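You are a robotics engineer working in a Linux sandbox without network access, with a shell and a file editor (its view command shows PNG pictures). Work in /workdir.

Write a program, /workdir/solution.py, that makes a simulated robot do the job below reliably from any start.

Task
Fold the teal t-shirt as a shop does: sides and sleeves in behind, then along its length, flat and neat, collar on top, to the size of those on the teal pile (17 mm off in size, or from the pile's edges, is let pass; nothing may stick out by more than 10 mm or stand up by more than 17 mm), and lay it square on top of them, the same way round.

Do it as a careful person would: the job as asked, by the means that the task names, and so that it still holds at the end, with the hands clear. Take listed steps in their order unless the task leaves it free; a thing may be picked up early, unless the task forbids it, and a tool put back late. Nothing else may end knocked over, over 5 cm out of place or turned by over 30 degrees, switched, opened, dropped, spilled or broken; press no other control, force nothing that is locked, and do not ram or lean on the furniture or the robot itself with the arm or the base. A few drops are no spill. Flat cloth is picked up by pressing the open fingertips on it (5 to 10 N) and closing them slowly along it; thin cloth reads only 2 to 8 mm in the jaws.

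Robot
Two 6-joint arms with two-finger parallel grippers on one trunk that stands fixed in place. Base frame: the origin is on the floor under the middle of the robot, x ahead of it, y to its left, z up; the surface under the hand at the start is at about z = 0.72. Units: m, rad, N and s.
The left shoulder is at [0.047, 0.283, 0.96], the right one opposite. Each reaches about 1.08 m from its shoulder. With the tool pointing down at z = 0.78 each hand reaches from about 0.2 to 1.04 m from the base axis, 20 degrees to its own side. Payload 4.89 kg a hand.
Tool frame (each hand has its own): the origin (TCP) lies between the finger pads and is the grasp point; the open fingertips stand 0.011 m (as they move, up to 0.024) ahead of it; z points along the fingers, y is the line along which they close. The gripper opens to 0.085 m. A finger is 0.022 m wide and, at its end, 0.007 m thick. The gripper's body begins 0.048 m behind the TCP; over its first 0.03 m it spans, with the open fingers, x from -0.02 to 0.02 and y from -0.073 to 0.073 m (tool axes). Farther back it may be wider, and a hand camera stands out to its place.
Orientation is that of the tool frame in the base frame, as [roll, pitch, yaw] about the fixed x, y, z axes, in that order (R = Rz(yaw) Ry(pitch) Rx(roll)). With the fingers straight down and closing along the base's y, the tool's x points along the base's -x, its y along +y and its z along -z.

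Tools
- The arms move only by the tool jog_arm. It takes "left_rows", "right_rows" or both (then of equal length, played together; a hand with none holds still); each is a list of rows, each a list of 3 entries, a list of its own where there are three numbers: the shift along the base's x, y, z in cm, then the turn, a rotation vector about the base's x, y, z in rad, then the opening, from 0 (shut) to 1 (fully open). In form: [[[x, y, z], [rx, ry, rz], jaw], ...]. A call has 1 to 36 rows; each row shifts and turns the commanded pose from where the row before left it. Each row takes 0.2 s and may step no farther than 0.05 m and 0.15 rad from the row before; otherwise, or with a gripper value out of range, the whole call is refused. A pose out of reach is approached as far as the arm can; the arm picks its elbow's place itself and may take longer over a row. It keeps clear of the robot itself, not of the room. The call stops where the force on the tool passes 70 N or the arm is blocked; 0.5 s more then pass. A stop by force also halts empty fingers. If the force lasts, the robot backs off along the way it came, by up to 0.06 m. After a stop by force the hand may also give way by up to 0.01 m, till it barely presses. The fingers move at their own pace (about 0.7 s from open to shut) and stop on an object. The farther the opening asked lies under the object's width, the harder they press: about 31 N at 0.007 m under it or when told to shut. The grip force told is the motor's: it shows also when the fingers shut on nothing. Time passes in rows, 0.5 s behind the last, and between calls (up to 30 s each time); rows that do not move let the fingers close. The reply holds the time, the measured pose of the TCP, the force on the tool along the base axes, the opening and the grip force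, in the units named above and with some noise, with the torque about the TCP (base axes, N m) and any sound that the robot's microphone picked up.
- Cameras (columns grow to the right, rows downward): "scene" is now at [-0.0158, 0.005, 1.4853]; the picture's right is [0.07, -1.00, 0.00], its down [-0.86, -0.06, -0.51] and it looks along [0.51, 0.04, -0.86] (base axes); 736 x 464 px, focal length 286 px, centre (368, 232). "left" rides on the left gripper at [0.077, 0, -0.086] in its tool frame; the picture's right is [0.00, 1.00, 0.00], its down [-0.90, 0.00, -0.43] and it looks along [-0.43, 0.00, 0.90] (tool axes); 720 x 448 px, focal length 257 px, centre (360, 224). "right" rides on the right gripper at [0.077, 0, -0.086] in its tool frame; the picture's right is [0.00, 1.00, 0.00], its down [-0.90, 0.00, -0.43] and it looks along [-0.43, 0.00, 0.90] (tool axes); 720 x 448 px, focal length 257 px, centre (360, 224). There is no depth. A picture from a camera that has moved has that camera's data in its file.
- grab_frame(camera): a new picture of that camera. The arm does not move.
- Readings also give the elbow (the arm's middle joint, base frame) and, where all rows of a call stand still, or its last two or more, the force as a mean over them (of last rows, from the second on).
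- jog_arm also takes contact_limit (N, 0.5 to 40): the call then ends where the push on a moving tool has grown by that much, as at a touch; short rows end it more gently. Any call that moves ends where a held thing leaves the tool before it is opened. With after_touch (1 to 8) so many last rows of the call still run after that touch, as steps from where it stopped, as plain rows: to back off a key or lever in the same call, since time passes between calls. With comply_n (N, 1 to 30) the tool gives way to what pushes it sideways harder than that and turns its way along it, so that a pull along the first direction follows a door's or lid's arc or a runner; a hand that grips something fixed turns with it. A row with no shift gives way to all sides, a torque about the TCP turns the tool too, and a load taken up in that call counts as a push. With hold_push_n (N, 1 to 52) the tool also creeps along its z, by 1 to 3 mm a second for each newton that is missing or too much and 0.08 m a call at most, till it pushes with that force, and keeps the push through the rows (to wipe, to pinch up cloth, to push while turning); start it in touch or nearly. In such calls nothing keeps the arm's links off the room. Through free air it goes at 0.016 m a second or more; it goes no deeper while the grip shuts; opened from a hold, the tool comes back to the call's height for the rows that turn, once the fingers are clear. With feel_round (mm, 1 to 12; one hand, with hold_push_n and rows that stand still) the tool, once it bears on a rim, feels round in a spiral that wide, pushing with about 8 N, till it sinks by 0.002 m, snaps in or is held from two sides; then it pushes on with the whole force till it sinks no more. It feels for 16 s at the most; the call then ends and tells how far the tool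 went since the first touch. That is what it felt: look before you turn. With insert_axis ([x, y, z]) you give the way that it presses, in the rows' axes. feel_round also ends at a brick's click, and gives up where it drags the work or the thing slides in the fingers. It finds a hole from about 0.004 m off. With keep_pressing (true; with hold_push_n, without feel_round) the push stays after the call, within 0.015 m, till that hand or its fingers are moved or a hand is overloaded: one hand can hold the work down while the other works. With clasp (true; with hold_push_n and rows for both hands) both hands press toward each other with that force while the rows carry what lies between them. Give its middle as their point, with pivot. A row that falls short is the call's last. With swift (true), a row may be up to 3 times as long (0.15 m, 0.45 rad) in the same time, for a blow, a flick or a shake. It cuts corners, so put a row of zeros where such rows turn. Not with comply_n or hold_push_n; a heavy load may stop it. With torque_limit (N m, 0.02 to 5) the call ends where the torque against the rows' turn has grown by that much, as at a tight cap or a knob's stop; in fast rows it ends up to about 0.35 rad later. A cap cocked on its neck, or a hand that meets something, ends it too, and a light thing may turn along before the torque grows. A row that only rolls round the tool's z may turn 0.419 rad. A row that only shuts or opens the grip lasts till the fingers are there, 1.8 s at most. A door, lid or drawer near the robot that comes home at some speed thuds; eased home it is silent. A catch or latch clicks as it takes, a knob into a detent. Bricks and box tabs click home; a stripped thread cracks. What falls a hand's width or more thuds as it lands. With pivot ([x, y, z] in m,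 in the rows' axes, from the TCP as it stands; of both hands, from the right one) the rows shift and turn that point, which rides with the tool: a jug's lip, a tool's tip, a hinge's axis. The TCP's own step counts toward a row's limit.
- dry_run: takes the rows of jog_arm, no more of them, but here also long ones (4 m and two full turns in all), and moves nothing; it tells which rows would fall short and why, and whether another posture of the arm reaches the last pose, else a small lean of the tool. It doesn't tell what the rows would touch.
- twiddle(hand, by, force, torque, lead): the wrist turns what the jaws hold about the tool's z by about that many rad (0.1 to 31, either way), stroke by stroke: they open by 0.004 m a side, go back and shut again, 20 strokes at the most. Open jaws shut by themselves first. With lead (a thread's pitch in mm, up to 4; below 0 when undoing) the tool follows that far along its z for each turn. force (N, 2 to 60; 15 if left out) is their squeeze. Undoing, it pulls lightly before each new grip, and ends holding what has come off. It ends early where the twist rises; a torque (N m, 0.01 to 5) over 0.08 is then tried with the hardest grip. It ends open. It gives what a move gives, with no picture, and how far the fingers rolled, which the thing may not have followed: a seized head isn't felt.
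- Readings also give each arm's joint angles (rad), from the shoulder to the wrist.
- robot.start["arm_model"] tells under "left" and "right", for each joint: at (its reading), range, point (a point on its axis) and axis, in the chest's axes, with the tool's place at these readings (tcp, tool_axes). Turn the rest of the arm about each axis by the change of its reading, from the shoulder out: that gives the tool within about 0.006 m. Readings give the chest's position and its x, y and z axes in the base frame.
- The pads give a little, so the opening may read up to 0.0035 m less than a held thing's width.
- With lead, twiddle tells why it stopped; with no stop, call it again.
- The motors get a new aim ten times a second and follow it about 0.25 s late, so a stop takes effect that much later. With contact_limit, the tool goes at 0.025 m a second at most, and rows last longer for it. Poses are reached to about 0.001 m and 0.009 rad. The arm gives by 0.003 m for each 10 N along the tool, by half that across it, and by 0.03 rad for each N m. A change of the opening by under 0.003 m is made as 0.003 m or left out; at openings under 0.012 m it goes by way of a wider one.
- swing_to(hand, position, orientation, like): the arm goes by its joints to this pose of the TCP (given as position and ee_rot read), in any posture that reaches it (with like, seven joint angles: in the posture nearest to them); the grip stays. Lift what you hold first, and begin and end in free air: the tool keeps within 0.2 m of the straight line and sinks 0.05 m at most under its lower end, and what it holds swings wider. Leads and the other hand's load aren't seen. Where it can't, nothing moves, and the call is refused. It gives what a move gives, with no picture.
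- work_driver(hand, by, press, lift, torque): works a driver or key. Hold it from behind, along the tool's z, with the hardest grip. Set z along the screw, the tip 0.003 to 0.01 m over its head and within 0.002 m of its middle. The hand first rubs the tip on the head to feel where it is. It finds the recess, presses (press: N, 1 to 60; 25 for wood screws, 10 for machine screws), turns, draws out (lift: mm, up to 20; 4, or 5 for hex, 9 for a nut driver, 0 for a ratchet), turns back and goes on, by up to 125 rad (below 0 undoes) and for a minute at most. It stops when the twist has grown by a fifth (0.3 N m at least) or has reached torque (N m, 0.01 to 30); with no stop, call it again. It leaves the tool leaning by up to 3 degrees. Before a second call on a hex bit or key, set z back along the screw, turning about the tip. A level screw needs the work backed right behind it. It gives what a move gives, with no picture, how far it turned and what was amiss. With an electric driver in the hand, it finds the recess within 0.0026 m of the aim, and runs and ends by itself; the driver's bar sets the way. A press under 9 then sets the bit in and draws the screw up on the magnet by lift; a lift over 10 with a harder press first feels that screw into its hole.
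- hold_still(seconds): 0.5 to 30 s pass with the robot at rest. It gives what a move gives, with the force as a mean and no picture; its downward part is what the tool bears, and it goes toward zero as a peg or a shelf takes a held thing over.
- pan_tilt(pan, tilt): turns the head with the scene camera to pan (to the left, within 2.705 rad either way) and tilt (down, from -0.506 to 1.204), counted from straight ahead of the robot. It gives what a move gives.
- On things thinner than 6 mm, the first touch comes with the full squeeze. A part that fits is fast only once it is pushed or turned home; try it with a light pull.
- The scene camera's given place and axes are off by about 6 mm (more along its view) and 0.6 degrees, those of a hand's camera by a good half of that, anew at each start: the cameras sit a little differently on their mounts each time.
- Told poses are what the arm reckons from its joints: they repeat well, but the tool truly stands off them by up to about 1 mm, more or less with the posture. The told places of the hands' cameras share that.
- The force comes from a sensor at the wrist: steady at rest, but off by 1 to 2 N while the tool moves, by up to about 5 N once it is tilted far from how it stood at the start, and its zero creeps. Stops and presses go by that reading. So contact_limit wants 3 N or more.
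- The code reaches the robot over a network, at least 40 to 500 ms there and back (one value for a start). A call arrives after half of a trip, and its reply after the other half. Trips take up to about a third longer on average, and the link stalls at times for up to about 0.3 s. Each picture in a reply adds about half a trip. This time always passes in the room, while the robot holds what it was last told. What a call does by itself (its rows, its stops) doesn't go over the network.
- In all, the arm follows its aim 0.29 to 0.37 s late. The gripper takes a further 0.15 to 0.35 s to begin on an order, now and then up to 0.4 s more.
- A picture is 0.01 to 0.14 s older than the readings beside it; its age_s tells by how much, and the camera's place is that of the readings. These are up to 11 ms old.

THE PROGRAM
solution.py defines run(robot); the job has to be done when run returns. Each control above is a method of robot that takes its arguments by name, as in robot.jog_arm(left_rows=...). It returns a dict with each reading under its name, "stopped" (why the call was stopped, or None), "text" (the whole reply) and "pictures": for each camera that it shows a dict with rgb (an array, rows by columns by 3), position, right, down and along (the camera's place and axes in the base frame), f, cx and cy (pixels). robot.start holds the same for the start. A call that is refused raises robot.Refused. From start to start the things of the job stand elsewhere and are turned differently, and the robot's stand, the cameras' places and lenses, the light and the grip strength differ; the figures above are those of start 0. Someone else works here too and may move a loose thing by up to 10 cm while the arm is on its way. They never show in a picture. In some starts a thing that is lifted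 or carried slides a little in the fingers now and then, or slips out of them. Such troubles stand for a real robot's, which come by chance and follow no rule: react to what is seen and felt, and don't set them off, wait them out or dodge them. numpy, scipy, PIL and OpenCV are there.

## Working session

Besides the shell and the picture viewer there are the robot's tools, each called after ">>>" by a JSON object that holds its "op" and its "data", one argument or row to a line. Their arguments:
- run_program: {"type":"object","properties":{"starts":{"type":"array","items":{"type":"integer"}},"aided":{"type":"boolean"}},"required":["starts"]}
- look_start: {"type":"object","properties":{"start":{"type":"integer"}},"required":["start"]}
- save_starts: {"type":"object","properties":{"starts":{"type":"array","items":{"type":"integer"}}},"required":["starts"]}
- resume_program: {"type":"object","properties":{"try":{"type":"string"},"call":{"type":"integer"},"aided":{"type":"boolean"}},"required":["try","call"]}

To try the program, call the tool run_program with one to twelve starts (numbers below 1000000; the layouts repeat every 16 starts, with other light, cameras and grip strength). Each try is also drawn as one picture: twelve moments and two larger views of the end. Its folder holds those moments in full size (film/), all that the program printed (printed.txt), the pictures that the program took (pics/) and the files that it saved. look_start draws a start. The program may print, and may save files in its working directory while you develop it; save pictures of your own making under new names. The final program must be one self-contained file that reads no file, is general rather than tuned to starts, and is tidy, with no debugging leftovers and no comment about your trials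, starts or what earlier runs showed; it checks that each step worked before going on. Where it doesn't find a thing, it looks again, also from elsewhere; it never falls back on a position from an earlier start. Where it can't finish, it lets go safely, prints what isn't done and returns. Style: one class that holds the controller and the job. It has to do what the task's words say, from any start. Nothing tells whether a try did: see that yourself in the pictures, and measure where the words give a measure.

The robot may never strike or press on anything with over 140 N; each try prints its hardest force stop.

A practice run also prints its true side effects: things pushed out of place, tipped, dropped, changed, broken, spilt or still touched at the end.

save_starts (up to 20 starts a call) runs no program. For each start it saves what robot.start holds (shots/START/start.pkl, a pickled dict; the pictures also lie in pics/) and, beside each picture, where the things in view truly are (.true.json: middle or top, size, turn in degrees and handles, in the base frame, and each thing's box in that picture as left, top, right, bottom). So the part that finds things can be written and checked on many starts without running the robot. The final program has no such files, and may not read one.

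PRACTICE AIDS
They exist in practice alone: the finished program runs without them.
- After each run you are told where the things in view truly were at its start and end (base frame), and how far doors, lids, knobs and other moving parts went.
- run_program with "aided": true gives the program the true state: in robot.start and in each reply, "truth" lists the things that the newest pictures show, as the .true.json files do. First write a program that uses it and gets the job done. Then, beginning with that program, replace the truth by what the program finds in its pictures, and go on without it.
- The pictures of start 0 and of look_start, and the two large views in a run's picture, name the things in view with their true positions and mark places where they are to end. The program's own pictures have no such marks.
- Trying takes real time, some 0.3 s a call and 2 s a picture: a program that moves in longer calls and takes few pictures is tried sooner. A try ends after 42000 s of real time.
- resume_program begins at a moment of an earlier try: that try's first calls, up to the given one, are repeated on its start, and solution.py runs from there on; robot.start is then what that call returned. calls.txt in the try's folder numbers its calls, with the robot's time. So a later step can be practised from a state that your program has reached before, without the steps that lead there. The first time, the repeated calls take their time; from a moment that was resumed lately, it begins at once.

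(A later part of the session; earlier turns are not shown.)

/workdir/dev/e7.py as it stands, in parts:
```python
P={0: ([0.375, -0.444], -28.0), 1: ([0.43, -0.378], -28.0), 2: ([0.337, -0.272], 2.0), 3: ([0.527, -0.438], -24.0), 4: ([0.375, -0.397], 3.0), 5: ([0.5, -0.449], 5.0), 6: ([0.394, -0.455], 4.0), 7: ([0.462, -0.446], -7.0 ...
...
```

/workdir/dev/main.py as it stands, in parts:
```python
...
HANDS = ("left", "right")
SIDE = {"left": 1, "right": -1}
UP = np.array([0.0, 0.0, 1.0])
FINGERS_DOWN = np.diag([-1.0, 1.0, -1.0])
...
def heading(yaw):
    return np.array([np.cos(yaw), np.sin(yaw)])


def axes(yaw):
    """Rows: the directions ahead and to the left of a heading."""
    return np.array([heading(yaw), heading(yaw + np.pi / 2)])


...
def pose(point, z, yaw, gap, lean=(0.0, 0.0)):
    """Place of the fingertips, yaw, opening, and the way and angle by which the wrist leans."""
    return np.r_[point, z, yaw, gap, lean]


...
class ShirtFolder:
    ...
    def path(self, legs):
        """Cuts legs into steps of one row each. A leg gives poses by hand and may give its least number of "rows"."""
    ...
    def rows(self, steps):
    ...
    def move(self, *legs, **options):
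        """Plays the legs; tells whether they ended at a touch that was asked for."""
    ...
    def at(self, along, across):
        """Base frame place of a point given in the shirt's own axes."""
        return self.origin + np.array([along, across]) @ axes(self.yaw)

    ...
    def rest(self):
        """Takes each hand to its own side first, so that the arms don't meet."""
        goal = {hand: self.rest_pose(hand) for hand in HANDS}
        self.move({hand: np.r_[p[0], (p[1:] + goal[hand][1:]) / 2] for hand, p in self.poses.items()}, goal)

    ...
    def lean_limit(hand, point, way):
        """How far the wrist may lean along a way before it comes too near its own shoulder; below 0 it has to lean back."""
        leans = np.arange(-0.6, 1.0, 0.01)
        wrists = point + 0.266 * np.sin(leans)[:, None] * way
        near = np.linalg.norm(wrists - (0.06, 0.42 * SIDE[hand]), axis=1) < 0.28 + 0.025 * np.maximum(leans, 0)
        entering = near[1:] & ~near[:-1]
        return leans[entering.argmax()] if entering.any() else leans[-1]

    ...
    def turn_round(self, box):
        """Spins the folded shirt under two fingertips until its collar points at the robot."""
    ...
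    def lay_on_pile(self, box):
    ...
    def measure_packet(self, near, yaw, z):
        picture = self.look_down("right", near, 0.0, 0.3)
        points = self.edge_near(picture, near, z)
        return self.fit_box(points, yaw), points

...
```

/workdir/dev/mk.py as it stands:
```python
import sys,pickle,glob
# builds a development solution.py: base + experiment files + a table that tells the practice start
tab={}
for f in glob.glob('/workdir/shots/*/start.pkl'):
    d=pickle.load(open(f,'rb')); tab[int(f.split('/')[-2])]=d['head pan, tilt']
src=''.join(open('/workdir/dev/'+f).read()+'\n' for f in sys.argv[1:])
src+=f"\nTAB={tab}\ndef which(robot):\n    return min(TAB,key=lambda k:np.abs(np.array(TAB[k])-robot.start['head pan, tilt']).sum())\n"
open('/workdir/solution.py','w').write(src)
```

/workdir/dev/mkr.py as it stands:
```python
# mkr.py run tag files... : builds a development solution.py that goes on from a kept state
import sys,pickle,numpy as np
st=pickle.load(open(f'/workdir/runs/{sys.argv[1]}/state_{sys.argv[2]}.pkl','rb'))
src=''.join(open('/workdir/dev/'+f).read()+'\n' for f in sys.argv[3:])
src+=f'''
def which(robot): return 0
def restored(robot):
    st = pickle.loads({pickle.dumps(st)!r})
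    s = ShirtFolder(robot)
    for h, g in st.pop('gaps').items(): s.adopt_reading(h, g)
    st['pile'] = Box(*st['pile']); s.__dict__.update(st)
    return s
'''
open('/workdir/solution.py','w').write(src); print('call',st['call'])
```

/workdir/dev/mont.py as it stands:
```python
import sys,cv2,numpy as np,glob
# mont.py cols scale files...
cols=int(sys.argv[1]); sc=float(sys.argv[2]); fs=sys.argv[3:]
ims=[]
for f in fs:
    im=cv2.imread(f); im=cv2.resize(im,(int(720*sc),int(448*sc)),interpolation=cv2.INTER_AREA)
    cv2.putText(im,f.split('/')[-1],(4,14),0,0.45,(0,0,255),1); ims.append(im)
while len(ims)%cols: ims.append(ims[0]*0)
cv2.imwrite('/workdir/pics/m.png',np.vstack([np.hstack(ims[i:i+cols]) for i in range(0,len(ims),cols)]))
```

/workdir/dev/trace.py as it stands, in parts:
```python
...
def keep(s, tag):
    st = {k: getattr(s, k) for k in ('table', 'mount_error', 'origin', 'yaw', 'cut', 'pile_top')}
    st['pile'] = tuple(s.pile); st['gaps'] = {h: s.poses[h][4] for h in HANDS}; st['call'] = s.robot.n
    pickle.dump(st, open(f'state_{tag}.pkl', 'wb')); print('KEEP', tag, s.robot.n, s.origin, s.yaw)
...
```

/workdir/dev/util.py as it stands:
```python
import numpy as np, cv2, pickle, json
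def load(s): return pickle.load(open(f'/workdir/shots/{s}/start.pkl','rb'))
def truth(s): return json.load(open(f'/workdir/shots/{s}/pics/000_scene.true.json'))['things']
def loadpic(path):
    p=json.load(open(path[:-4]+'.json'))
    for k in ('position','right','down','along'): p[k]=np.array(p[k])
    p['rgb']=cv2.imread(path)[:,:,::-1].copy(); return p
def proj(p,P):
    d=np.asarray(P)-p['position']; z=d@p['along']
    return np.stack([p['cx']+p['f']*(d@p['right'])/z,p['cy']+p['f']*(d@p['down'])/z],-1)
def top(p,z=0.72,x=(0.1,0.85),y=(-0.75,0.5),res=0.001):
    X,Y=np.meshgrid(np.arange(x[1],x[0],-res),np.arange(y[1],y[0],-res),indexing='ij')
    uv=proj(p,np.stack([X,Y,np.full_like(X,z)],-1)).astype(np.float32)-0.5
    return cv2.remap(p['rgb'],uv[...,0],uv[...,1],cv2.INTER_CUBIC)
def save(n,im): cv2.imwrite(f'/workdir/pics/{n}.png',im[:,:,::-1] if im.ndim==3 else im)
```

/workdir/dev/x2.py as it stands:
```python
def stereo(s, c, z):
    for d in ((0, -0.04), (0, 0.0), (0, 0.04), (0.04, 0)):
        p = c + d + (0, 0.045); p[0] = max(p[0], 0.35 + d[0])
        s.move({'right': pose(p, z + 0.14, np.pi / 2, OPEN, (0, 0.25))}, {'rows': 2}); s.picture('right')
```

```bash
cd /workdir; cat > dev/r2.py <<'EOF'
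def experiment(robot, k):
    s = restored(robot); s.far_limit = 0.69
    box = s.measure_packet(s.at(0.34, 0), s.yaw, s.table + 0.008)[0]; print('M packet', box)
    box = s.turn_round(box); print('M packet', box); keep(s, 'spun')
    s.rest()
    s.lay_on_pile(box); keep(s, 'laid')
    s.rest()
    print('M final', s.measure_packet(s.pile.centre, s.pile.yaw, s.pile_top)[0], s.pile); stereo(s, s.pile.centre, s.pile_top)
    s.rest()
EOF
python3 dev/mkr.py 014_start15 packet main.py trace.py x2.py r2.py
```

```text
call 67
```

>>> {"op": "resume_program", "data": {
  "try": "014_start15",
  "call": 67,
  "aided": true
}}

```text
start 15: the program ran to its end; ended at 231 s after 30 calls; force stops 0; side effects: none; picture: runs/018_start15/film.png
truly, at the start (base frame, m): teal t-shirt middle [0.446, -0.1, 0.722], its own corners (two of the hem, then the upper outer ends) [[0.171, -0.177, 0.722], [0.286, 0.136, 0.722], [0.64, 0.097, 0.723], [0.466, -0.376, 0.723]], the middle of its top edge [0.636, -0.17, 0.722], 100% lying open; folded teal t-shirt middle [0.466, -0.547, 0.751], turned -113.0 degrees; folded teal t-shirt middle [0.46, -0.549, 0.73], turned -116.0 degrees
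truly, at the end (base frame, m): teal t-shirt middle [0.455, -0.546, 0.773], its own corners (two of the hem, then the upper outer ends) [[0.559, -0.548, 0.768], [0.528, -0.623, 0.772], [0.504, -0.527, 0.775], [0.474, -0.597, 0.771]], the middle of its top edge [0.556, -0.594, 0.764], 29% lying open; folded teal t-shirt middle [0.466, -0.547, 0.751], turned -113.0 degrees; folded teal t-shirt middle [0.46, -0.549, 0.73], turned -116.0 degrees
```

```bash
cd /workdir; cut -c1-260 runs/018_start15/printed.txt | grep -v '^ *$'; ls runs/018_start15/pics | grep png
```

```text
#1 jog_arm measure_packet/look_down t=162.6 real=2  | l [0.4803, 0.3604, 1.0101] F[0.4, 0.6, -0.3] g0.0853 0.1 | r [0.5108, -0.114, 1.0311] F[-1.3, 0.6, -0.3] g0.0853 0.0
#2 grab_frame measure_packet/look_down t=None real=3 
   TRUE {'centre': [0.459, -0.115, 0.731], 'corners': [[0.593, -0.069, 0.739], [0.405, 0.006, 0.728], [0.341, -0.17, 0.724], [0.539, -0.232, 0.729]], 'top_z': 0.757, 'own_corners': [[0.555, -0.192, 0.725], [0.579, -0.121, 0.724], [0.461, -0.163, 0.725], [0.501
M packet Box(centre=array([ 0.4678, -0.1205]), yaw=np.float64(-0.3458102171475028), length=np.float64(0.22071040690617194), width=np.float64(0.19364767876200714))
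#3 jog_arm experiment/turn_round t=167.5 real=12  | r [0.4677, -0.1202, 0.7455] F[-0.2, -0.1, 0.2] g0.0811 0.0
#4 jog_arm experiment/turn_round t=173.6 real=93  | r [0.4608, -0.1203, 0.7409] F[-0.4, 0.9, 3.2] g0.0803 1.1
#5 jog_arm experiment/turn_round t=175.2 real=109  | r [0.4599, -0.1208, 0.8447] F[-0.7, 0.3, -0.6] g0.0803 0.1
#6 jog_arm measure_packet/look_down t=179.3 real=112  | l [0.4803, 0.3604, 1.012] F[0.0, 0.5, -0.5] g0.0853 0.1 | r [0.5069, -0.1206, 1.0306] F[-1.0, 0.4, -0.5] g0.0845 0.0
#7 grab_frame measure_packet/look_down t=None real=113 
   TRUE {'centre': [0.471, -0.126, 0.731], 'corners': [[0.567, -0.219, 0.73], [0.561, -0.032, 0.726], [0.355, -0.045, 0.729], [0.362, -0.215, 0.741]], 'top_z': 0.756, 'own_corners': [[0.354, -0.088, 0.725], [0.357, -0.165, 0.723], [0.452, -0.082, 0.725], [0.44
M packet Box(centre=array([ 0.4633, -0.1271]), yaw=np.float64(-3.1198492465823433), length=np.float64(0.22231041871123303), width=np.float64(0.19351620398451413))
KEEP spun 7 [0.1452 0.0078] -0.36344701480846553
#8 jog_arm experiment/rest t=182.5 real=114  | l [0.4798, 0.3601, 1.0108] F[0.3, 0.5, -0.2] g0.0853 0.0 | r [0.4803, -0.3604, 1.0103] F[-0.4, 0.0, -0.5] g0.0845 0.1
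#9 jog_arm lay_on_pile/pinch t=187.1 real=128  | l [0.5665, -0.0597, 0.7491] F[-0.3, 0.7, 0.6] g0.0489 0.7 | r [0.5697, -0.1895, 0.7484] F[-1.0, -0.4, -0.1] g0.0497 0.3
#10 jog_arm lay_on_pile/pinch t=190.1 real=177  | l [0.5451, -0.0615, 0.7517] F[2.8, -0.2, 7.9] g0.0068 32.8 | r [0.5482, -0.1894, 0.7508] F[0.0, 2.3, 7.7] g0.0073 34.1
#11 jog_arm experiment/lay_on_pile t=193.5 real=235  | l [0.3966, -0.0632, 1.0089] F[0.4, -0.5, -0.5] g0.0065 31.5 | r [0.3999, -0.1942, 1.0097] F[-0.9, 0.5, 0.0] g0.0073 34.0
#12 grab_frame experiment/lay_on_pile t=None real=239 
   TRUE {'centre': [0.395, -0.131, 0.904], 'corners': [[0.405, -0.226, 0.975], [0.407, -0.043, 0.944], [0.36, -0.039, 0.82], [0.352, -0.216, 0.807]], 'top_z': 1.007, 'own_corners': [[0.383, -0.075, 0.791], [0.387, -0.18, 0.794], [0.408, -0.09, 0.878], [0.397, 
M farthest -0.023000000000000048
#13 jog_arm experiment/lay_on_pile t=198.3 real=318  | l [0.5615, -0.5104, 0.9981] F[-0.2, -1.9, 2.7] g0.006 28.9 | r [0.5075, -0.6391, 1.0006] F[3.1, 1.7, 1.7] g0.0068 32.5
#14 grab_frame experiment/lay_on_pile t=None real=327 
   TRUE {'centre': [0.553, -0.59, 0.904], 'corners': [[0.617, -0.52, 0.818], [0.555, -0.504, 0.8], [0.492, -0.657, 0.814], [0.531, -0.689, 0.836]], 'top_z': 1.0, 'own_corners': [[0.551, -0.555, 0.789], [0.53, -0.628, 0.791], [0.574, -0.556, 0.874], [0.54, -0.6
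#15 grab_frame experiment/lay_on_pile t=None real=338 
   TRUE {'centre': [0.555, -0.591, 0.904], 'corners': [[0.62, -0.521, 0.818], [0.558, -0.506, 0.799], [0.497, -0.658, 0.813], [0.539, -0.689, 0.808]], 'top_z': 1.0, 'own_corners': [[0.554, -0.556, 0.789], [0.537, -0.63, 0.791], [0.576, -0.557, 0.875], [0.543, 
#16 jog_arm experiment/lay_on_pile t=203.3 real=413  | l [0.409, -0.4527, 0.7986] F[0.9, -1.1, 3.7] g0.0057 27.7 | r [0.3569, -0.5756, 0.8] F[0.3, 1.5, 4.5] g0.0068 32.5
#17 grab_frame experiment/lay_on_pile t=None real=422 
   TRUE {'centre': [0.457, -0.548, 0.773], 'corners': [[0.591, -0.511, 0.776], [0.416, -0.43, 0.769], [0.349, -0.6, 0.775], [0.513, -0.677, 0.773]], 'top_z': 0.795, 'own_corners': [[0.559, -0.55, 0.768], [0.528, -0.623, 0.773], [0.505, -0.528, 0.775], [0.474, 
#18 jog_arm experiment/lay_on_pile t=207.2 real=475  | l [0.3776, -0.4381, 0.9037] F[0.7, 0.9, 0.1] g0.0356 0.1 | r [0.3262, -0.5617, 0.9056] F[-0.5, -0.1, 0.1] g0.0351 0.1
KEEP laid 18 [0.1452 0.0078] -0.36344701480846553
#19 jog_arm experiment/rest t=212.9 real=479  | l [0.4786, 0.3604, 1.0094] F[0.0, 0.7, -0.7] g0.0853 0.0 | r [0.4789, -0.3622, 1.0108] F[-0.5, 0.0, -0.4] g0.0853 0.0
#20 jog_arm measure_packet/look_down t=216.6 real=481  | l [0.4786, 0.3604, 1.0094] F[0.5, 0.3, -0.7] g0.0853 0.1 | r [0.5109, -0.5487, 1.031] F[-2.0, 0.4, -1.1] g0.0853 0.0
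#21 grab_frame measure_packet/look_down t=None real=482 
   TRUE {'centre': [0.455, -0.546, 0.773], 'corners': [[0.586, -0.5, 0.772], [0.407, -0.425, 0.774], [0.331, -0.59, 0.782], [0.512, -0.675, 0.773]], 'top_z': 0.79, 'own_corners': [[0.559, -0.548, 0.768], [0.528, -0.623, 0.772], [0.504, -0.527, 0.775], [0.474, 
M final Box(centre=array([ 0.4625, -0.5515]), yaw=np.float64(-0.43790593995712657), length=np.float64(0.2373929119032956), width=np.float64(0.20463518091747573)) Box(centre=array([ 0.4641, -0.5476]), yaw=np.float64(-0.40388780567097626), length=np.float64(0.22
#22 jog_arm experiment/stereo t=221.0 real=485  | r [0.4636, -0.5394, 0.9117] F[-0.1, 0.0, -0.2] g0.0853 0.1
#23 grab_frame experiment/stereo t=None real=486 
   TRUE {'centre': [0.455, -0.546, 0.773], 'corners': [[0.586, -0.5, 0.772], [0.407, -0.425, 0.774], [0.331, -0.59, 0.782], [0.512, -0.675, 0.773]], 'top_z': 0.79, 'own_corners': [[0.559, -0.548, 0.768], [0.528, -0.623, 0.772], [0.504, -0.527, 0.775], [0.474, 
#24 jog_arm experiment/stereo t=223.1 real=486  | r [0.4636, -0.4995, 0.9117] F[0.0, 0.1, 0.2] g0.0853 0.0
#25 grab_frame experiment/stereo t=None real=487 
   TRUE {'centre': [0.455, -0.546, 0.773], 'corners': [[0.586, -0.5, 0.772], [0.407, -0.425, 0.774], [0.331, -0.59, 0.782], [0.512, -0.675, 0.773]], 'top_z': 0.79, 'own_corners': [[0.559, -0.548, 0.768], [0.528, -0.623, 0.772], [0.504, -0.527, 0.775], [0.474, 
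#26 jog_arm experiment/stereo t=225.2 real=488  | r [0.4637, -0.4597, 0.9117] F[0.2, -0.1, -0.1] g0.0853 0.0
#27 grab_frame experiment/stereo t=None real=489 
   TRUE {'centre': [0.455, -0.546, 0.773], 'corners': [[0.586, -0.5, 0.772], [0.407, -0.425, 0.774], [0.331, -0.59, 0.782], [0.512, -0.675, 0.773]], 'top_z': 0.79, 'own_corners': [[0.559, -0.548, 0.768], [0.528, -0.623, 0.772], [0.504, -0.527, 0.775], [0.474, 
#28 jog_arm experiment/stereo t=227.5 real=490  | r [0.5039, -0.4999, 0.9119] F[-0.7, 0.5, 0.0] g0.0853 0.1
#29 grab_frame experiment/stereo t=None real=491 
   TRUE {'centre': [0.455, -0.546, 0.773], 'corners': [[0.586, -0.5, 0.772], [0.407, -0.425, 0.774], [0.331, -0.59, 0.782], [0.512, -0.675, 0.773]], 'top_z': 0.79, 'own_corners': [[0.559, -0.548, 0.768], [0.528, -0.623, 0.772], [0.504, -0.527, 0.775], [0.474, 
#30 jog_arm experiment/rest t=230.5 real=492  | l [0.4805, 0.3602, 1.0115] F[0.3, 0.2, -0.5] g0.0853 0.0 | r [0.4799, -0.3595, 1.0101] F[-1.1, 0.4, 0.4] g0.0853 0.2
091_right.png
093_right.png
100_right.png
106_scene.png
108_scene.png
109_left.png
111_right.png
116_right.png
118_right.png
120_right.png
123_right.png
125_right.png
```

View /workdir/runs/018_start15/film.png

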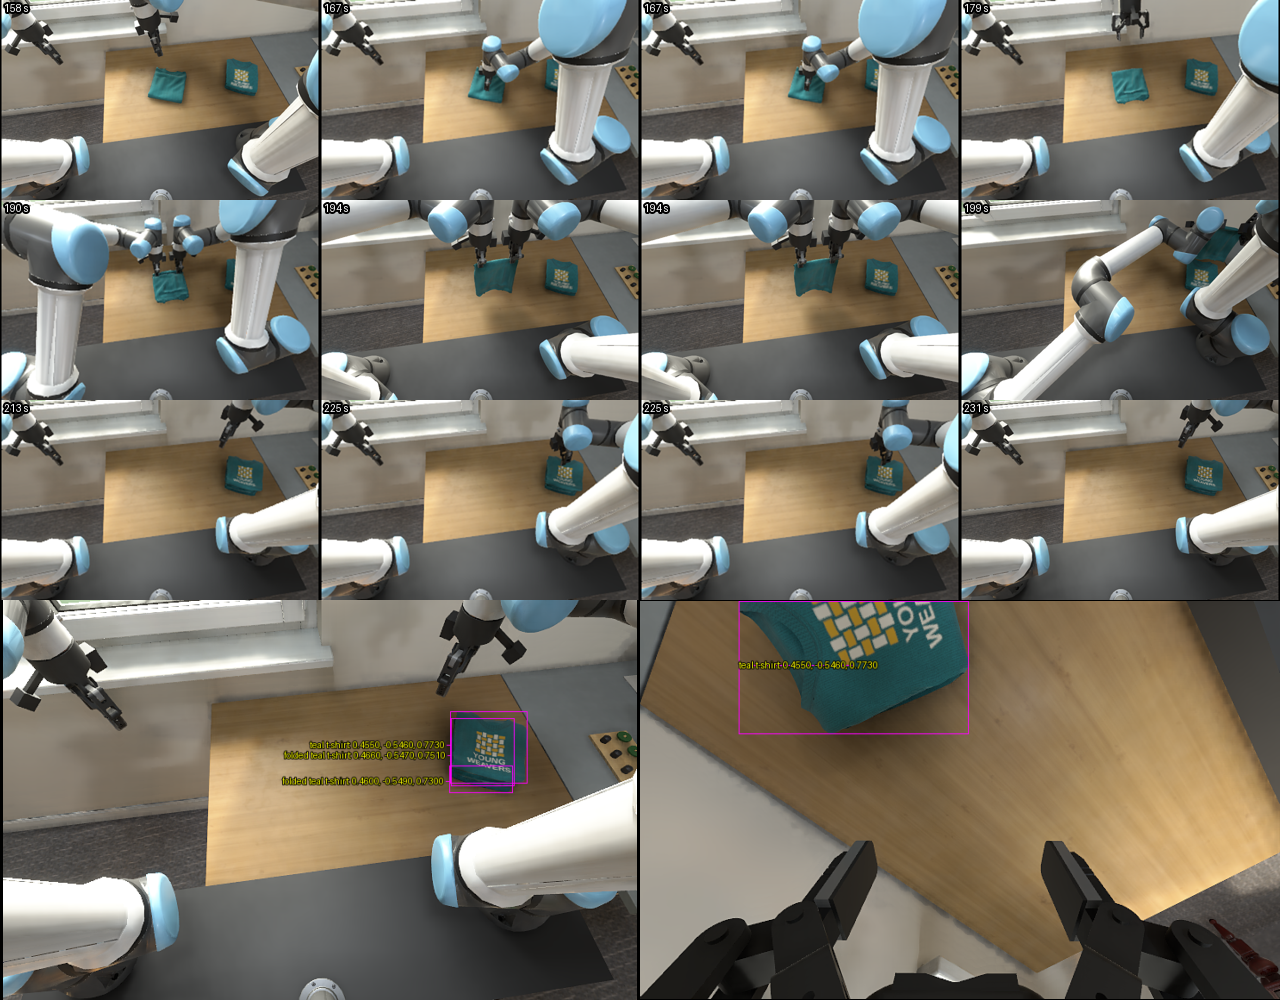

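```bash
cd /workdir/dev; python3 tv.py 018 3 0.0007 0.15 0.135 measure_packet:0:0.73 measure_packet:1:0.73 measure_packet:-1:0.775; cd ..; python3 dev/mont.py 2 0.9 runs/018_start15/pics/{109_left,111_right,118_right,123_right}.png
```

```text
(no output)
```

View /workdir/pics/t.png

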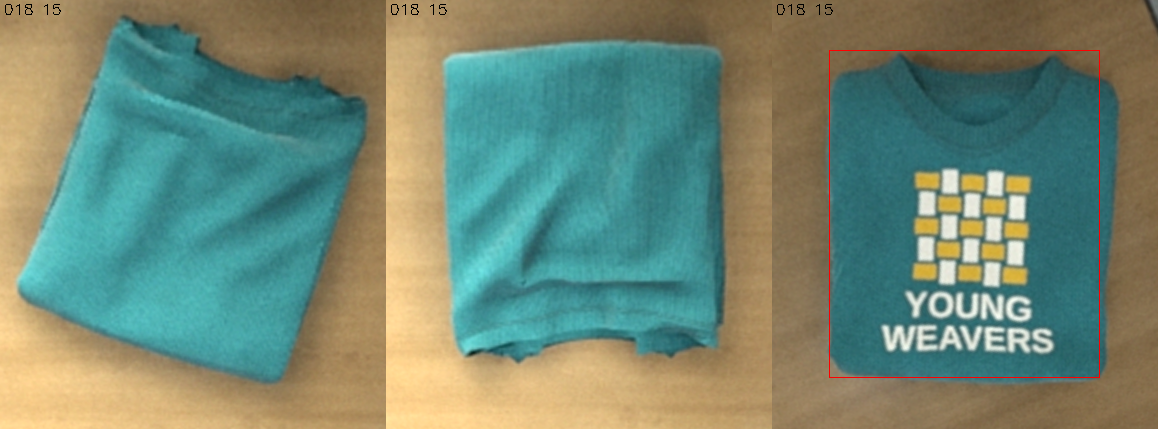

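View /workdir/pics/m.png

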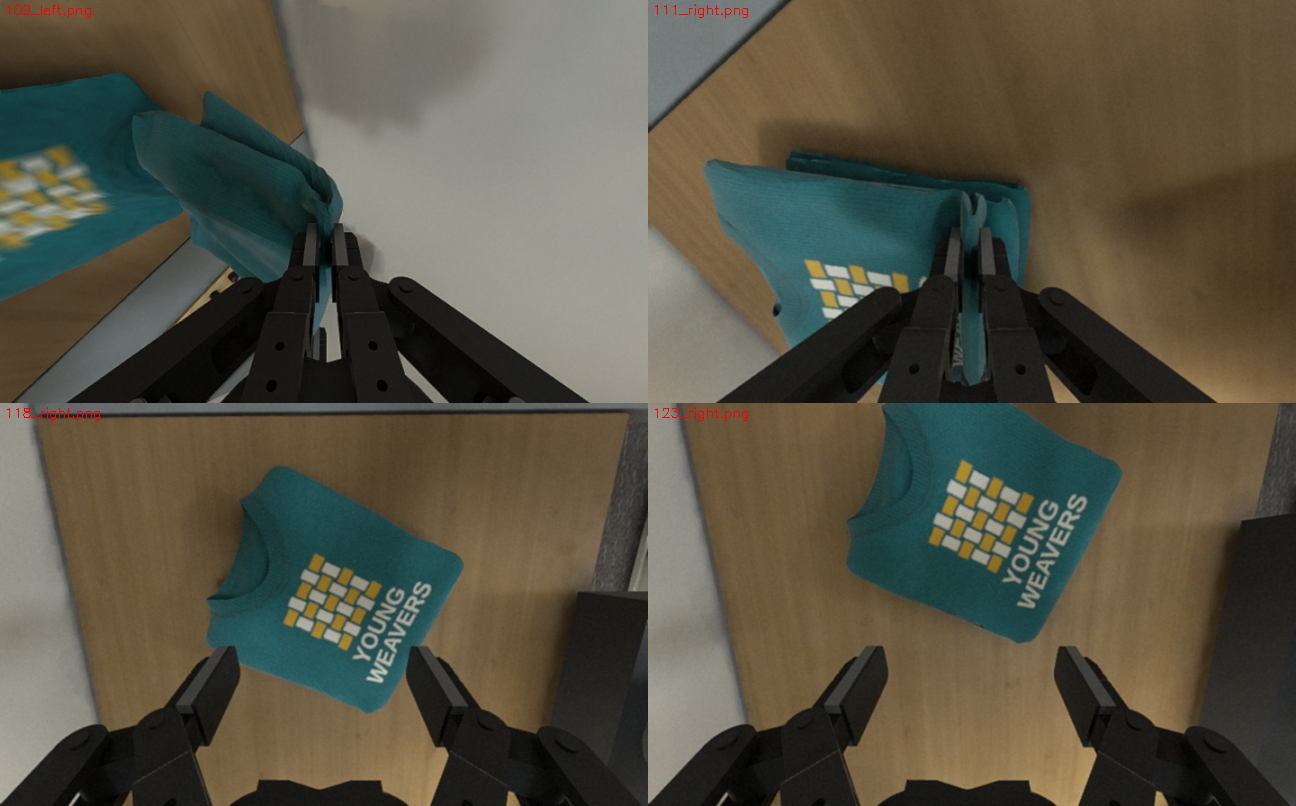

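```bash
cd /workdir; head -1 dev/e7.py > dev/e9.py; cat >> dev/e9.py <<'EOF'
def experiment(robot, k0):
    s = ShirtFolder(robot); s.rest(); s.pile_top = 0.76
    s.move({h: pose((0.46, 0.07 * SIDE[h] - 0.3), 0.93, -SIDE[h] * np.pi / 2, 0.005) for h in HANDS})
    for k in {3: (4, 0), 4: (6, 1), 5: (9, 2), 6: (10, 8), 7: (5, 13), 8: (7, 11, 14)}[k0]:
      c, yaw = P[k]; yaw = np.radians(yaw); ahead, left = axes(yaw)
      for V in (0.065, 0.075):
        out = []
        for sl, sr, same in ((0, 0, 0), (0, 0, 1), (0.15, 0, 0), (0.15, 0, 1), (0, 0.15, 0), (0.15, 0.15, 0), (0.3, 0, 0)):
          for lean in np.arange(0.3, -0.7, -0.05):
            legs = []
            for along, z in ((0.1, 0.1), (0, 0.014), (-0.037, 0.026), (-0.037, 0.07)):
                m = np.array(c) + ahead * (0.03 - 0.1125 + along)
                pr, pl = m - V * left, m + V * left
                lim = min(s.lean_limit('right', pr, -ahead), 5 * (min(pr[0], pl[0]) - 0.22), 0.3)
                way = pr - (0.06, -0.42)
                cap = 2.93 + np.arctan2(way[1], way[0]) - np.arcsin(min(0.127 / np.linalg.norm(way), 0.46))
                legs.append({'left': pose(pl, 0.76 + z, yaw - np.pi / 2, 0.005, sl * left - lean * ahead), 'right': pose(pr, 0.76 + z, min(yaw + np.pi / 2, cap), 0.005, -sr * left - (min(lim, lean) if same else lim) * ahead)})
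            steps = s.path(legs); picked = [steps[i] for i in np.unique(np.linspace(0, len(steps) - 1, 37).astype(int))]
            t = robot.r.dry_run(**s.rows(picked))['text']
            if 'every' in t: break
          out.append('%.2f' % lean)
        print('D', k, V, 'lim %.2f cap %.2f' % (lim, cap - yaw - np.pi / 2), out, t[:150] if 'every' not in t else '')
EOF
python3 dev/mk.py main.py trace.py e9.py
```

```text
(no output)
```

>>> {"op": "run_program", "data": {
  "starts": [3,4,5,6,7,8],
  "aided": true
}}

```text
start 3: the program ran to its end; ended at 29 s after 277 calls; force stops 0; side effects: none; picture: runs/019_start3/film.png
truly, at the start (base frame, m): teal t-shirt middle [0.504, 0.003, 0.722], its own corners (two of the hem, then the upper outer ends) [[0.255, -0.136, 0.722], [0.293, 0.195, 0.722], [0.647, 0.241, 0.723], [0.589, -0.261, 0.723]], the middle of its top edge [0.706, -0.02, 0.722], 100% lying open; folded teal t-shirt middle [0.527, -0.438, 0.751], turned -114.0 degrees; folded teal t-shirt middle [0.521, -0.44, 0.73], turned -117.0 degrees
truly, at the end (base frame, m): teal t-shirt middle [0.504, 0.003, 0.722], its own corners (two of the hem, then the upper outer ends) [[0.255, -0.136, 0.722], [0.293, 0.195, 0.722], [0.647, 0.241, 0.723], [0.589, -0.261, 0.723]], the middle of its top edge [0.706, -0.02, 0.722], 100% lying open; folded teal t-shirt middle [0.527, -0.438, 0.751], turned -114.0 degrees; folded teal t-shirt middle [0.521, -0.44, 0.73], turned -117.0 degrees

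start 4: the program ran to its end; ended at 23 s after 214 calls; force stops 0; side effects: none; picture: runs/019_start4/film.png
truly, at the start (base frame, m): teal t-shirt middle [0.452, 0.02, 0.722], its own corners (two of the hem, then the upper outer ends) [[0.241, -0.173, 0.722], [0.203, 0.158, 0.722], [0.537, 0.284, 0.723], [0.596, -0.218, 0.723]], the middle of its top edge [0.653, 0.043, 0.722], 100% lying open; folded teal t-shirt middle [0.375, -0.397, 0.751], turned -87.0 degrees; folded teal t-shirt middle [0.375, -0.404, 0.73], turned -90.0 degrees
truly, at the end (base frame, m): teal t-shirt middle [0.452, 0.02, 0.722], its own corners (two of the hem, then the upper outer ends) [[0.241, -0.173, 0.722], [0.203, 0.158, 0.722], [0.537, 0.284, 0.723], [0.596, -0.218, 0.723]], the middle of its top edge [0.653, 0.043, 0.722], 100% lying open; folded teal t-shirt middle [0.375, -0.397, 0.751], turned -87.0 degrees; folded teal t-shirt middle [0.375, -0.404, 0.73], turned -90.0 degrees

start 5: the program ran to its end; ended at 76 s after 312 calls; force stops 0; side effects: none; picture: runs/019_start5/film.png
truly, at the start (base frame, m): teal t-shirt middle [0.422, 0.018, 0.722], its own corners (two of the hem, then the upper outer ends) [[0.193, -0.151, 0.722], [0.189, 0.182, 0.722], [0.534, 0.272, 0.723], [0.54, -0.233, 0.723]], the middle of its top edge [0.625, 0.02, 0.722], 100% lying open; folded teal t-shirt middle [0.5, -0.449, 0.751], turned -85.0 degrees; folded teal t-shirt middle [0.502, -0.455, 0.73], turned -88.0 degrees
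truly, at the end (base frame, m): teal t-shirt middle [0.422, 0.018, 0.722], its own corners (two of the hem, then the upper outer ends) [[0.193, -0.151, 0.722], [0.189, 0.182, 0.722], [0.534, 0.272, 0.723], [0.54, -0.233, 0.723]], the middle of its top edge [0.625, 0.02, 0.722], 100% lying open; folded teal t-shirt middle [0.5, -0.449, 0.751], turned -85.0 degrees; folded teal t-shirt middle [0.502, -0.455, 0.73], turned -88.0 degrees

start 6: the program ran to its end; ended at 64 s after 249 calls; force stops 0; side effects: none; picture: runs/019_start6/film.png
truly, at the start (base frame, m): teal t-shirt middle [0.472, 0.02, 0.722], its own corners (two of the hem, then the upper outer ends) [[0.217, -0.107, 0.722], [0.27, 0.222, 0.722], [0.626, 0.25, 0.723], [0.545, -0.248, 0.723]], the middle of its top edge [0.672, -0.013, 0.722], 100% lying open; folded teal t-shirt middle [0.394, -0.455, 0.751], turned -86.0 degrees; folded teal t-shirt middle [0.396, -0.461, 0.73], turned -88.0 degrees
truly, at the end (base frame, m): teal t-shirt middle [0.472, 0.02, 0.722], its own corners (two of the hem, then the upper outer ends) [[0.217, -0.107, 0.722], [0.27, 0.222, 0.722], [0.626, 0.25, 0.723], [0.545, -0.248, 0.723]], the middle of its top edge [0.672, -0.013, 0.722], 100% lying open; folded teal t-shirt middle [0.394, -0.455, 0.751], turned -86.0 degrees; folded teal t-shirt middle [0.396, -0.461, 0.73], turned -88.0 degrees

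start 7: the program ran to its end; ended at 30 s after 100 calls; force stops 0; side effects: none; picture: runs/019_start7/film.png
truly, at the start (base frame, m): teal t-shirt middle [0.477, 0.01, 0.722], its own corners (two of the hem, then the upper outer ends) [[0.238, -0.146, 0.722], [0.254, 0.187, 0.722], [0.604, 0.256, 0.723], [0.58, -0.248, 0.723]], the middle of its top edge [0.68, 0.0, 0.722], 100% lying open; folded teal t-shirt middle [0.462, -0.446, 0.751], turned -97.0 degrees; folded teal t-shirt middle [0.46, -0.46, 0.73], turned -99.0 degrees
truly, at the end (base frame, m): teal t-shirt middle [0.477, 0.01, 0.722], its own corners (two of the hem, then the upper outer ends) [[0.238, -0.146, 0.722], [0.254, 0.187, 0.722], [0.604, 0.256, 0.723], [0.58, -0.248, 0.723]], the middle of its top edge [0.68, 0.0, 0.722], 100% lying open; folded teal t-shirt middle [0.462, -0.446, 0.751], turned -97.0 degrees; folded teal t-shirt middle [0.46, -0.46, 0.73], turned -99.0 degrees

start 8: the program ran to its end; ended at 13 s after 76 calls; force stops 0; side effects: none; picture: runs/019_start8/film.png
truly, at the start (base frame, m): teal t-shirt middle [0.483, 0.018, 0.722], its own corners (two of the hem, then the upper outer ends) [[0.225, -0.104, 0.722], [0.286, 0.224, 0.722], [0.642, 0.245, 0.723], [0.55, -0.251, 0.723]], the middle of its top edge [0.682, -0.019, 0.722], 100% lying open; folded teal t-shirt middle [0.419, -0.368, 0.751], turned -95.0 degrees; folded teal t-shirt middle [0.417, -0.381, 0.73], turned -98.0 degrees
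truly, at the end (base frame, m): teal t-shirt middle [0.483, 0.018, 0.722], its own corners (two of the hem, then the upper outer ends) [[0.225, -0.104, 0.722], [0.286, 0.224, 0.722], [0.642, 0.245, 0.723], [0.55, -0.251, 0.723]], the middle of its top edge [0.682, -0.019, 0.722], 100% lying open; folded teal t-shirt middle [0.419, -0.368, 0.751], turned -95.0 degrees; folded teal t-shirt middle [0.417, -0.381, 0.73], turned -98.0 degrees
```

```bash
cd /workdir; grep -h -v '^#' runs/019*/printed.txt | grep -v '^ *$' | cut -c1-300
```

```text
D 4 0.065 lim -0.30 cap 0.59 ['-0.40', '-0.35', '-0.40', '-0.35', '-0.50', '-0.50', '-0.40'] 
D 4 0.075 lim -0.29 cap 0.55 ['-0.45', '-0.40', '-0.45', '-0.40', '-0.55', '-0.55', '-0.45'] 
D 0 0.065 lim -0.40 cap 1.23 ['0.05', '0.05', '0.25', '0.25', '0.00', '0.10', '0.30'] 
D 0 0.075 lim -0.41 cap 1.18 ['0.10', '0.10', '0.25', '0.25', '0.05', '0.15', '0.30'] 
D 6 0.065 lim -0.16 cap 0.35 ['-0.20', '-0.20', '-0.35', '-0.25', '-0.65', '-0.20', '-0.40'] 
D 6 0.075 lim -0.14 cap 0.32 ['-0.40', '0.10', '-0.45', '-0.30', '-0.65', '-0.55', '-0.50'] 
D 1 0.065 lim -0.20 cap 1.54 ['0.30', '0.30', '0.30', '0.30', '0.30', '0.30', '0.30'] 
D 1 0.075 lim -0.22 cap 1.51 ['0.30', '0.30', '0.30', '0.30', '0.30', '0.30', '0.30'] 
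D 9 0.065 lim 0.02 cap -0.32 ['-0.65', '-0.65', '-0.65', '-0.65', '-0.65', '-0.65', '-0.65'] left hand would fall short: row 13, 14, 15 (row 13: the arm would meet the other arm; short by 0.004 m and 0.0 rad; another posture of the arm reaches
D 9 0.075 lim -0.00 cap -0.32 ['-0.65', '-0.65', '-0.65', '-0.65', '-0.65', '-0.65', '0.05'] 
D 2 0.065 lim -0.42 cap 1.30 ['0.15', '0.15', '0.25', '0.25', '0.05', '0.15', '0.30'] 
D 2 0.075 lim -0.43 cap 1.25 ['0.15', '0.15', '0.25', '0.25', '0.10', '0.20', '0.30'] 
D 10 0.065 lim -0.03 cap 0.50 ['-0.65', '-0.65', '-0.65', '-0.65', '-0.65', '-0.65', '0.05'] 
D 10 0.075 lim -0.01 cap 0.47 ['-0.65', '-0.65', '-0.05', '-0.05', '-0.65', '-0.05', '0.05'] 
D 8 0.065 lim -0.18 cap 0.96 ['0.15', '0.15', '0.30', '0.30', '0.15', '0.25', '0.30'] 
D 8 0.075 lim -0.18 cap 0.92 ['0.20', '0.20', '0.30', '0.30', '0.20', '0.25', '0.30'] 
D 5 0.065 lim 0.23 cap 0.58 ['0.15', '0.20', '0.20', '0.20', '0.15', '0.15', '0.25'] 
D 5 0.075 lim 0.25 cap 0.56 ['0.15', '0.15', '0.20', '0.20', '0.15', '0.20', '0.25'] 
D 13 0.065 lim -0.26 cap 1.67 ['0.30', '0.30', '0.30', '0.30', '-0.65', '-0.65', '0.30'] 
D 13 0.075 lim -0.28 cap 1.64 ['0.30', '0.30', '0.30', '0.30', '0.30', '0.30', '0.30'] 
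D 7 0.065 lim 0.01 cap 0.75 ['0.15', '0.15', '0.25', '0.25', '0.10', '0.20', '0.30'] 
D 7 0.075 lim 0.02 cap 0.72 ['0.15', '0.15', '0.25', '0.25', '0.15', '0.25', '0.30'] 
D 11 0.065 lim 0.03 cap 1.05 ['0.30', '0.30', '0.30', '0.30', '0.30', '0.30', '0.30'] 
D 11 0.075 lim 0.02 cap 1.01 ['0.30', '0.30', '0.30', '0.30', '0.30', '0.30', '0.30'] 
D 14 0.065 lim 0.19 cap 0.71 ['0.25', '0.25', '0.30', '0.30', '0.25', '0.30', '0.30'] 
D 14 0.075 lim 0.20 cap 0.68 ['0.25', '0.25', '0.30', '0.30', '0.25', '0.30', '0.30'] 
```

```bash
cd /workdir/dev; head -1 e7.py > arm.py; cat >> arm.py <<'EOF'
import numpy as np
from main import *
def segd(a,b,c,d):
    t=np.linspace(0,1,21)[:,None]; p=a+t*(b-a); v=d-c
    u=np.clip((p-c)@v/(v@v),0,1)[:,None]; return np.linalg.norm(p-c-u*v,axis=1).min()
def caps(hand,p):
    s=SIDE[hand]; B=np.array([0.06,0.42*s,0.96]); up=Rotation.from_rotvec([-p[6],p[5],0]).apply(UP)
    W=p[:3]+0.266*up; r=W-B; d=np.linalg.norm(r[:2]); a=np.arctan2(r[1],r[0])+s*np.arcsin(min(0.134/d,1))
    e=np.r_[heading(a),0]; n=np.r_[heading(a-s*np.pi/2),0]
    link=up[2]*e-(up@e)*UP; link/=np.linalg.norm(link); W1=W-0.1*link
    x,z=(W1-B)@e,(W1-B)[2]; L=np.hypot(x,z)
    b=np.arctan2(z,x)+np.arccos(np.clip((0.425**2+L*L-0.392**2)/(2*0.425*L),-1,1)); u=np.cos(b)*e+np.sin(b)*UP; E=B+0.425*u; F=W1-0.134*n
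    return {'sh':(B+0.038*n,B+0.158*n,0.06),'up':(B+0.138*n,B+0.138*n+0.4*u,0.05),'el':(E+0.027*n,E+0.147*n,0.055),'fo':(E+0.007*n,F+0.007*n,0.038),
      'w1':(F-0.013*n,F+0.127*n,0.04),'w2':(W1-0.01*link,W1+0.11*link,0.04),'w3':(W+0.02*up,W-0.06*up,0.04),'gr':(W-0.1*up,W-0.16*up,0.04)}
def clear(pl,pr):
    A,Bc=caps('left',pl),caps('right',pr)
    return sorted((round(segd(*a[:2],*b[:2])-a[2]-b[2],3),i,j) for i,a in A.items() for j,b in Bc.items() if i not in('sh','up'))
def own(pr):
    c=caps('right',pr); return sorted((round(segd(*c[i][:2],*c[j][:2])-c[i][2]-c[j][2],3),i,j) for i in('sh','up') for j in ('w1','w2','w3','gr'))
if __name__=='__main__':
  import re,glob
  s=ShirtFolder
  for f in sorted(glob.glob('/workdir/runs/019*/printed.txt')):
    for l in open(f):
      if not l.startswith('D'): continue
      k,V=int(l.split()[1]),float(l.split()[2]); res=[float(x) for x in re.findall(r"'(-?[\d.]+)'",l)]
      c,yaw=P[k]; yaw=np.radians(yaw); ahead,left=axes(yaw); out=[]
      for (sl,sr,same),lean0 in zip(((0, 0, 0), (0, 0, 1), (0.15, 0, 0), (0.15, 0, 1), (0, 0.15, 0), (0.15, 0.15, 0), (0.3, 0, 0)),res):
        if same or V>0.07: continue
        o=[]
        for lean in (lean0,lean0+0.05):
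          cs=[]
          for along,z in ((0.1, 0.1), (0, 0.014), (-0.037, 0.026), (-0.037, 0.07)):
            m=np.array(c)+ahead*(0.03-0.1125+along); pr,pl=m-V*left,m+V*left
            lim=min(s.lean_limit('right',pr,-ahead),5*(min(pr[0],pl[0])-0.22),0.3)
            cs.append(clear(pose(pl,0.76+z,0,0,sl*left-lean*ahead),pose(pr,0.76+z,0,0,-sr*left-lim*ahead))[0])
          o.append('%.0f %s-%s'%(min(cs)[0]*1e3,*min(cs)[1:]))
        if -0.6<lean0<0.3: out.append('>'.join(o))
      if out: print(k,' | '.join(out))
EOF
python3 arm.py
```

```text
4 34 w2-w2>25 w2-w2 | 43 gr-sh>38 gr-sh | 41 gr-sh>36 gr-sh | 38 gr-sh>33 gr-sh | 41 gr-sh>35 gr-sh
0 19 w2-w2>17 gr-sh | 6 w3-sh>-2 w3-sh | 15 gr-sh>8 gr-sh | 14 gr-sh>8 gr-sh
6 3 w2-w2>-8 w2-w2 | 42 gr-sh>37 gr-sh | 15 gr-sh>10 gr-sh | 40 gr-sh>35 gr-sh
2 11 w3-sh>2 w3-sh | 12 w3-sh>5 w3-sh | 11 gr-sh>4 gr-sh | 13 gr-sh>8 gr-sh
10 18 w2-sh>9 w2-sh
8 -1 w2-w2>-2 w2-w2 | 22 w3-sh>12 w3-sh | 10 w3-sh>1 w3-sh
5 11 w2-w2>-0 w2-w2 | 19 w2-sh>8 w2-sh | 24 w2-w2>14 w2-w2 | 29 w2-sh>19 w2-sh | 15 w2-sh>4 w2-sh
7 -1 w2-w2>-9 w2-w2 | 18 w2-sh>8 w2-sh | 26 w2-w2>19 w2-w2 | 26 w2-sh>16 w2-sh
14 -3 w2-w2>-13 w2-w2 | 14 w2-w2>6 w2-w2
```

```bash
cd /workdir/dev; python3 - <<'EOF'
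import re
s=open('arm.py').read()
if "'cam'" not in s:
    s=s.replace("    return {'sh'","    fr=(Rotation.from_rotvec([-p[6],p[5],0])*Rotation.from_rotvec(p[3]*UP)).as_matrix()@FINGERS_DOWN; C=p[:3]+fr@[0.082,0,-0.12]\n    return {'cam':(C-0.01*fr[:,1],C+0.01*fr[:,1],0.025),'sh'")
    s=s.replace("pose(pl,0.76+z,0,0","pose(pl,0.76+z,yaw-np.pi/2,0").replace("pose(pr,0.76+z,0,0","pose(pr,0.76+z,yaw+np.pi/2,0")
    open('arm.py','w').write(s)
EOF
python3 arm.py
cat > arm2.py <<'EOF'
from arm import *
from scipy.optimize import minimize
for V in (0.065,0.075):
 for k in (0,2,4,5,6,7,8,9,10,14):
  c,yaw=P[k]; yaw=np.radians(yaw); ahead,left=axes(yaw)
  def cl(x):
    cs=[]; rad=[]
    for along,z in ((0,0.014),(-0.037,0.026),(-0.037,0.045)):
      m=np.array(c)+ahead*(0.03-0.1125+along); pr,pl=m-V*left,m+V*left
      R=pose(pr,0.76+z,yaw+np.pi/2,0,-x[3]*left-x[2]*ahead)
      cs.append(min((segd(*a[:2],*b[:2])-a[2]-b[2],i,j) for i,a in caps('left',pose(pl,0.76+z,yaw-np.pi/2,0,x[1]*left-x[0]*ahead)).items() for j,b in caps('right',R).items() if i in('w1','w2','w3','gr','cam') and j in ('sh','up','w2','w3','w1')))
      rad.append(np.linalg.norm((R[:3]+0.266*Rotation.from_rotvec([-R[6],R[5],0]).apply(UP))[:2]-(0.06,-0.42)))
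    return min(cs),min(rad)
  def f(x):
    a,r=cl(x); return (x[0]-0.1)**2+(x[2]-0.1)**2+2*x[1]**2+2*x[3]**2+(x[0]-x[2])**2+3e3*min(a[0]-0.022,0)**2+3e3*min(r-0.28,0)**2
  x=minimize(f,[-0.2,0.1,-0.2,0],method='BFGS',options=dict(maxiter=12)).x
  print(V,k,x.round(2),cl(x),flush=True)
EOF
timeout 550 python3 arm2.py
```

```text
4 34 w2-w2>25 w2-w2 | 43 gr-sh>38 gr-sh | 41 gr-sh>36 gr-sh | 38 gr-sh>33 gr-sh | 41 gr-sh>35 gr-sh
0 19 w2-w2>17 gr-sh | 6 w3-sh>-2 w3-sh | 15 gr-sh>8 gr-sh | 14 gr-sh>8 gr-sh
6 3 w2-w2>-8 w2-w2 | 31 cam-sh>26 cam-sh | 10 cam-sh>4 cam-sh | 40 gr-sh>35 gr-sh
2 11 w3-sh>2 w3-sh | 12 w3-sh>5 w3-sh | 11 gr-sh>4 gr-sh | 13 gr-sh>8 gr-sh
10 18 w2-sh>9 w2-sh
8 -1 w2-w2>-2 w2-w2 | 22 w3-sh>12 w3-sh | 10 w3-sh>1 w3-sh
5 11 w2-w2>-0 w2-w2 | 19 w2-sh>8 w2-sh | 24 w2-w2>14 w2-w2 | 29 w2-sh>19 w2-sh | 15 w2-sh>4 w2-sh
7 -1 w2-w2>-9 w2-w2 | 18 w2-sh>8 w2-sh | 26 w2-w2>19 w2-w2 | 26 w2-sh>16 w2-sh
14 -3 w2-w2>-13 w2-w2 | 14 w2-w2>6 w2-w2
0.065 0 [-0.21  0.04 -0.36 -0.09] ((np.float64(0.024409180764964768), 'w2', 'w2'), np.float64(0.27766724950703503))
0.065 2 [-0.23  0.17 -0.42  0.03] ((np.float64(0.06912888597596825), 'gr', 'sh'), np.float64(0.27893045901579905))
0.065 4 [-0.26  0.03 -0.29  0.13] ((np.float64(0.023793596063627298), 'gr', 'sh'), np.float64(0.28786366242453976))
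0.065 5 [0.06 0.04 0.11 0.02] ((np.float64(0.021830278477029383), 'w2', 'w2'), np.float64(0.3185565181920851))
0.065 6 [-0.21  0.1  -0.16  0.01] ((np.float64(0.021118641939819105), 'cam', 'sh'), np.float64(0.2820052774890944))
0.065 7 [0.05 0.01 0.02 0.01] ((np.float64(0.0218359984674264), 'w2', 'w2'), np.float64(0.27972822430473704))
0.065 8 [-0.04  0.02 -0.17 -0.  ] ((np.float64(0.02195872631212549), 'w2', 'w2'), np.float64(0.27947993319033226))
0.065 9 [-0.56  0.01 -0.07 -0.02] ((np.float64(0.006307076421350283), 'w2', 'sh'), np.float64(0.315882832257879))
0.065 10 [-0.04  0.05 -0.01  0.04] ((np.float64(0.021789113722989667), 'w2', 'w2'), np.float64(0.2798171195824088))
0.065 14 [0.08 0.02 0.11 0.01] ((np.float64(0.022019106303571928), 'w2', 'w2'), np.float64(0.3075874075751965))
0.075 0 [-0.13  0.04 -0.43 -0.13] ((np.float64(0.02936450493258961), 'w2', 'w2'), np.float64(0.2920023655206349))
0.075 2 [-0.28  0.09 -0.44  0.12] ((np.float64(0.06113407360304626), 'gr', 'sh'), np.float64(0.2763890268825441))
0.075 4 [-0.25 -0.06 -0.26  0.07] ((np.float64(0.02149710185285522), 'gr', 'sh'), np.float64(0.27959199413249747))
0.075 5 [0.08 0.02 0.11 0.01] ((np.float64(0.021923889660645596), 'w2', 'w2'), np.float64(0.3227084443906519))
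0.075 6 [-0.2   0.08 -0.15 -0.04] ((np.float64(0.02109248905521932), 'w2', 'w2'), np.float64(0.2798853433976108))
0.075 7 [0.07 0.   0.03 0.01] ((np.float64(0.028906797793033324), 'w2', 'w2'), np.float64(0.2798665229070663))
0.075 8 [-0.04 -0.   -0.17 -0.01] ((np.float64(0.03200169515519339), 'w2', 'w2'), np.float64(0.279479412915593))
0.075 9 [-0.52 -0.3  -0.17  0.08] ((np.float64(0.017696376522092216), 'w2', 'w2'), np.float64(0.3602013575429942))
0.075 10 [-0.04  0.03 -0.01  0.  ] ((np.float64(0.0217960559673301), 'w2', 'up'), np.float64(0.27990848762540327))
0.075 14 [ 0.1 -0.   0.1 -0. ] ((np.float64(0.025306816925912752), 'w2', 'w2'), np.float64(0.31096350812485524))
```

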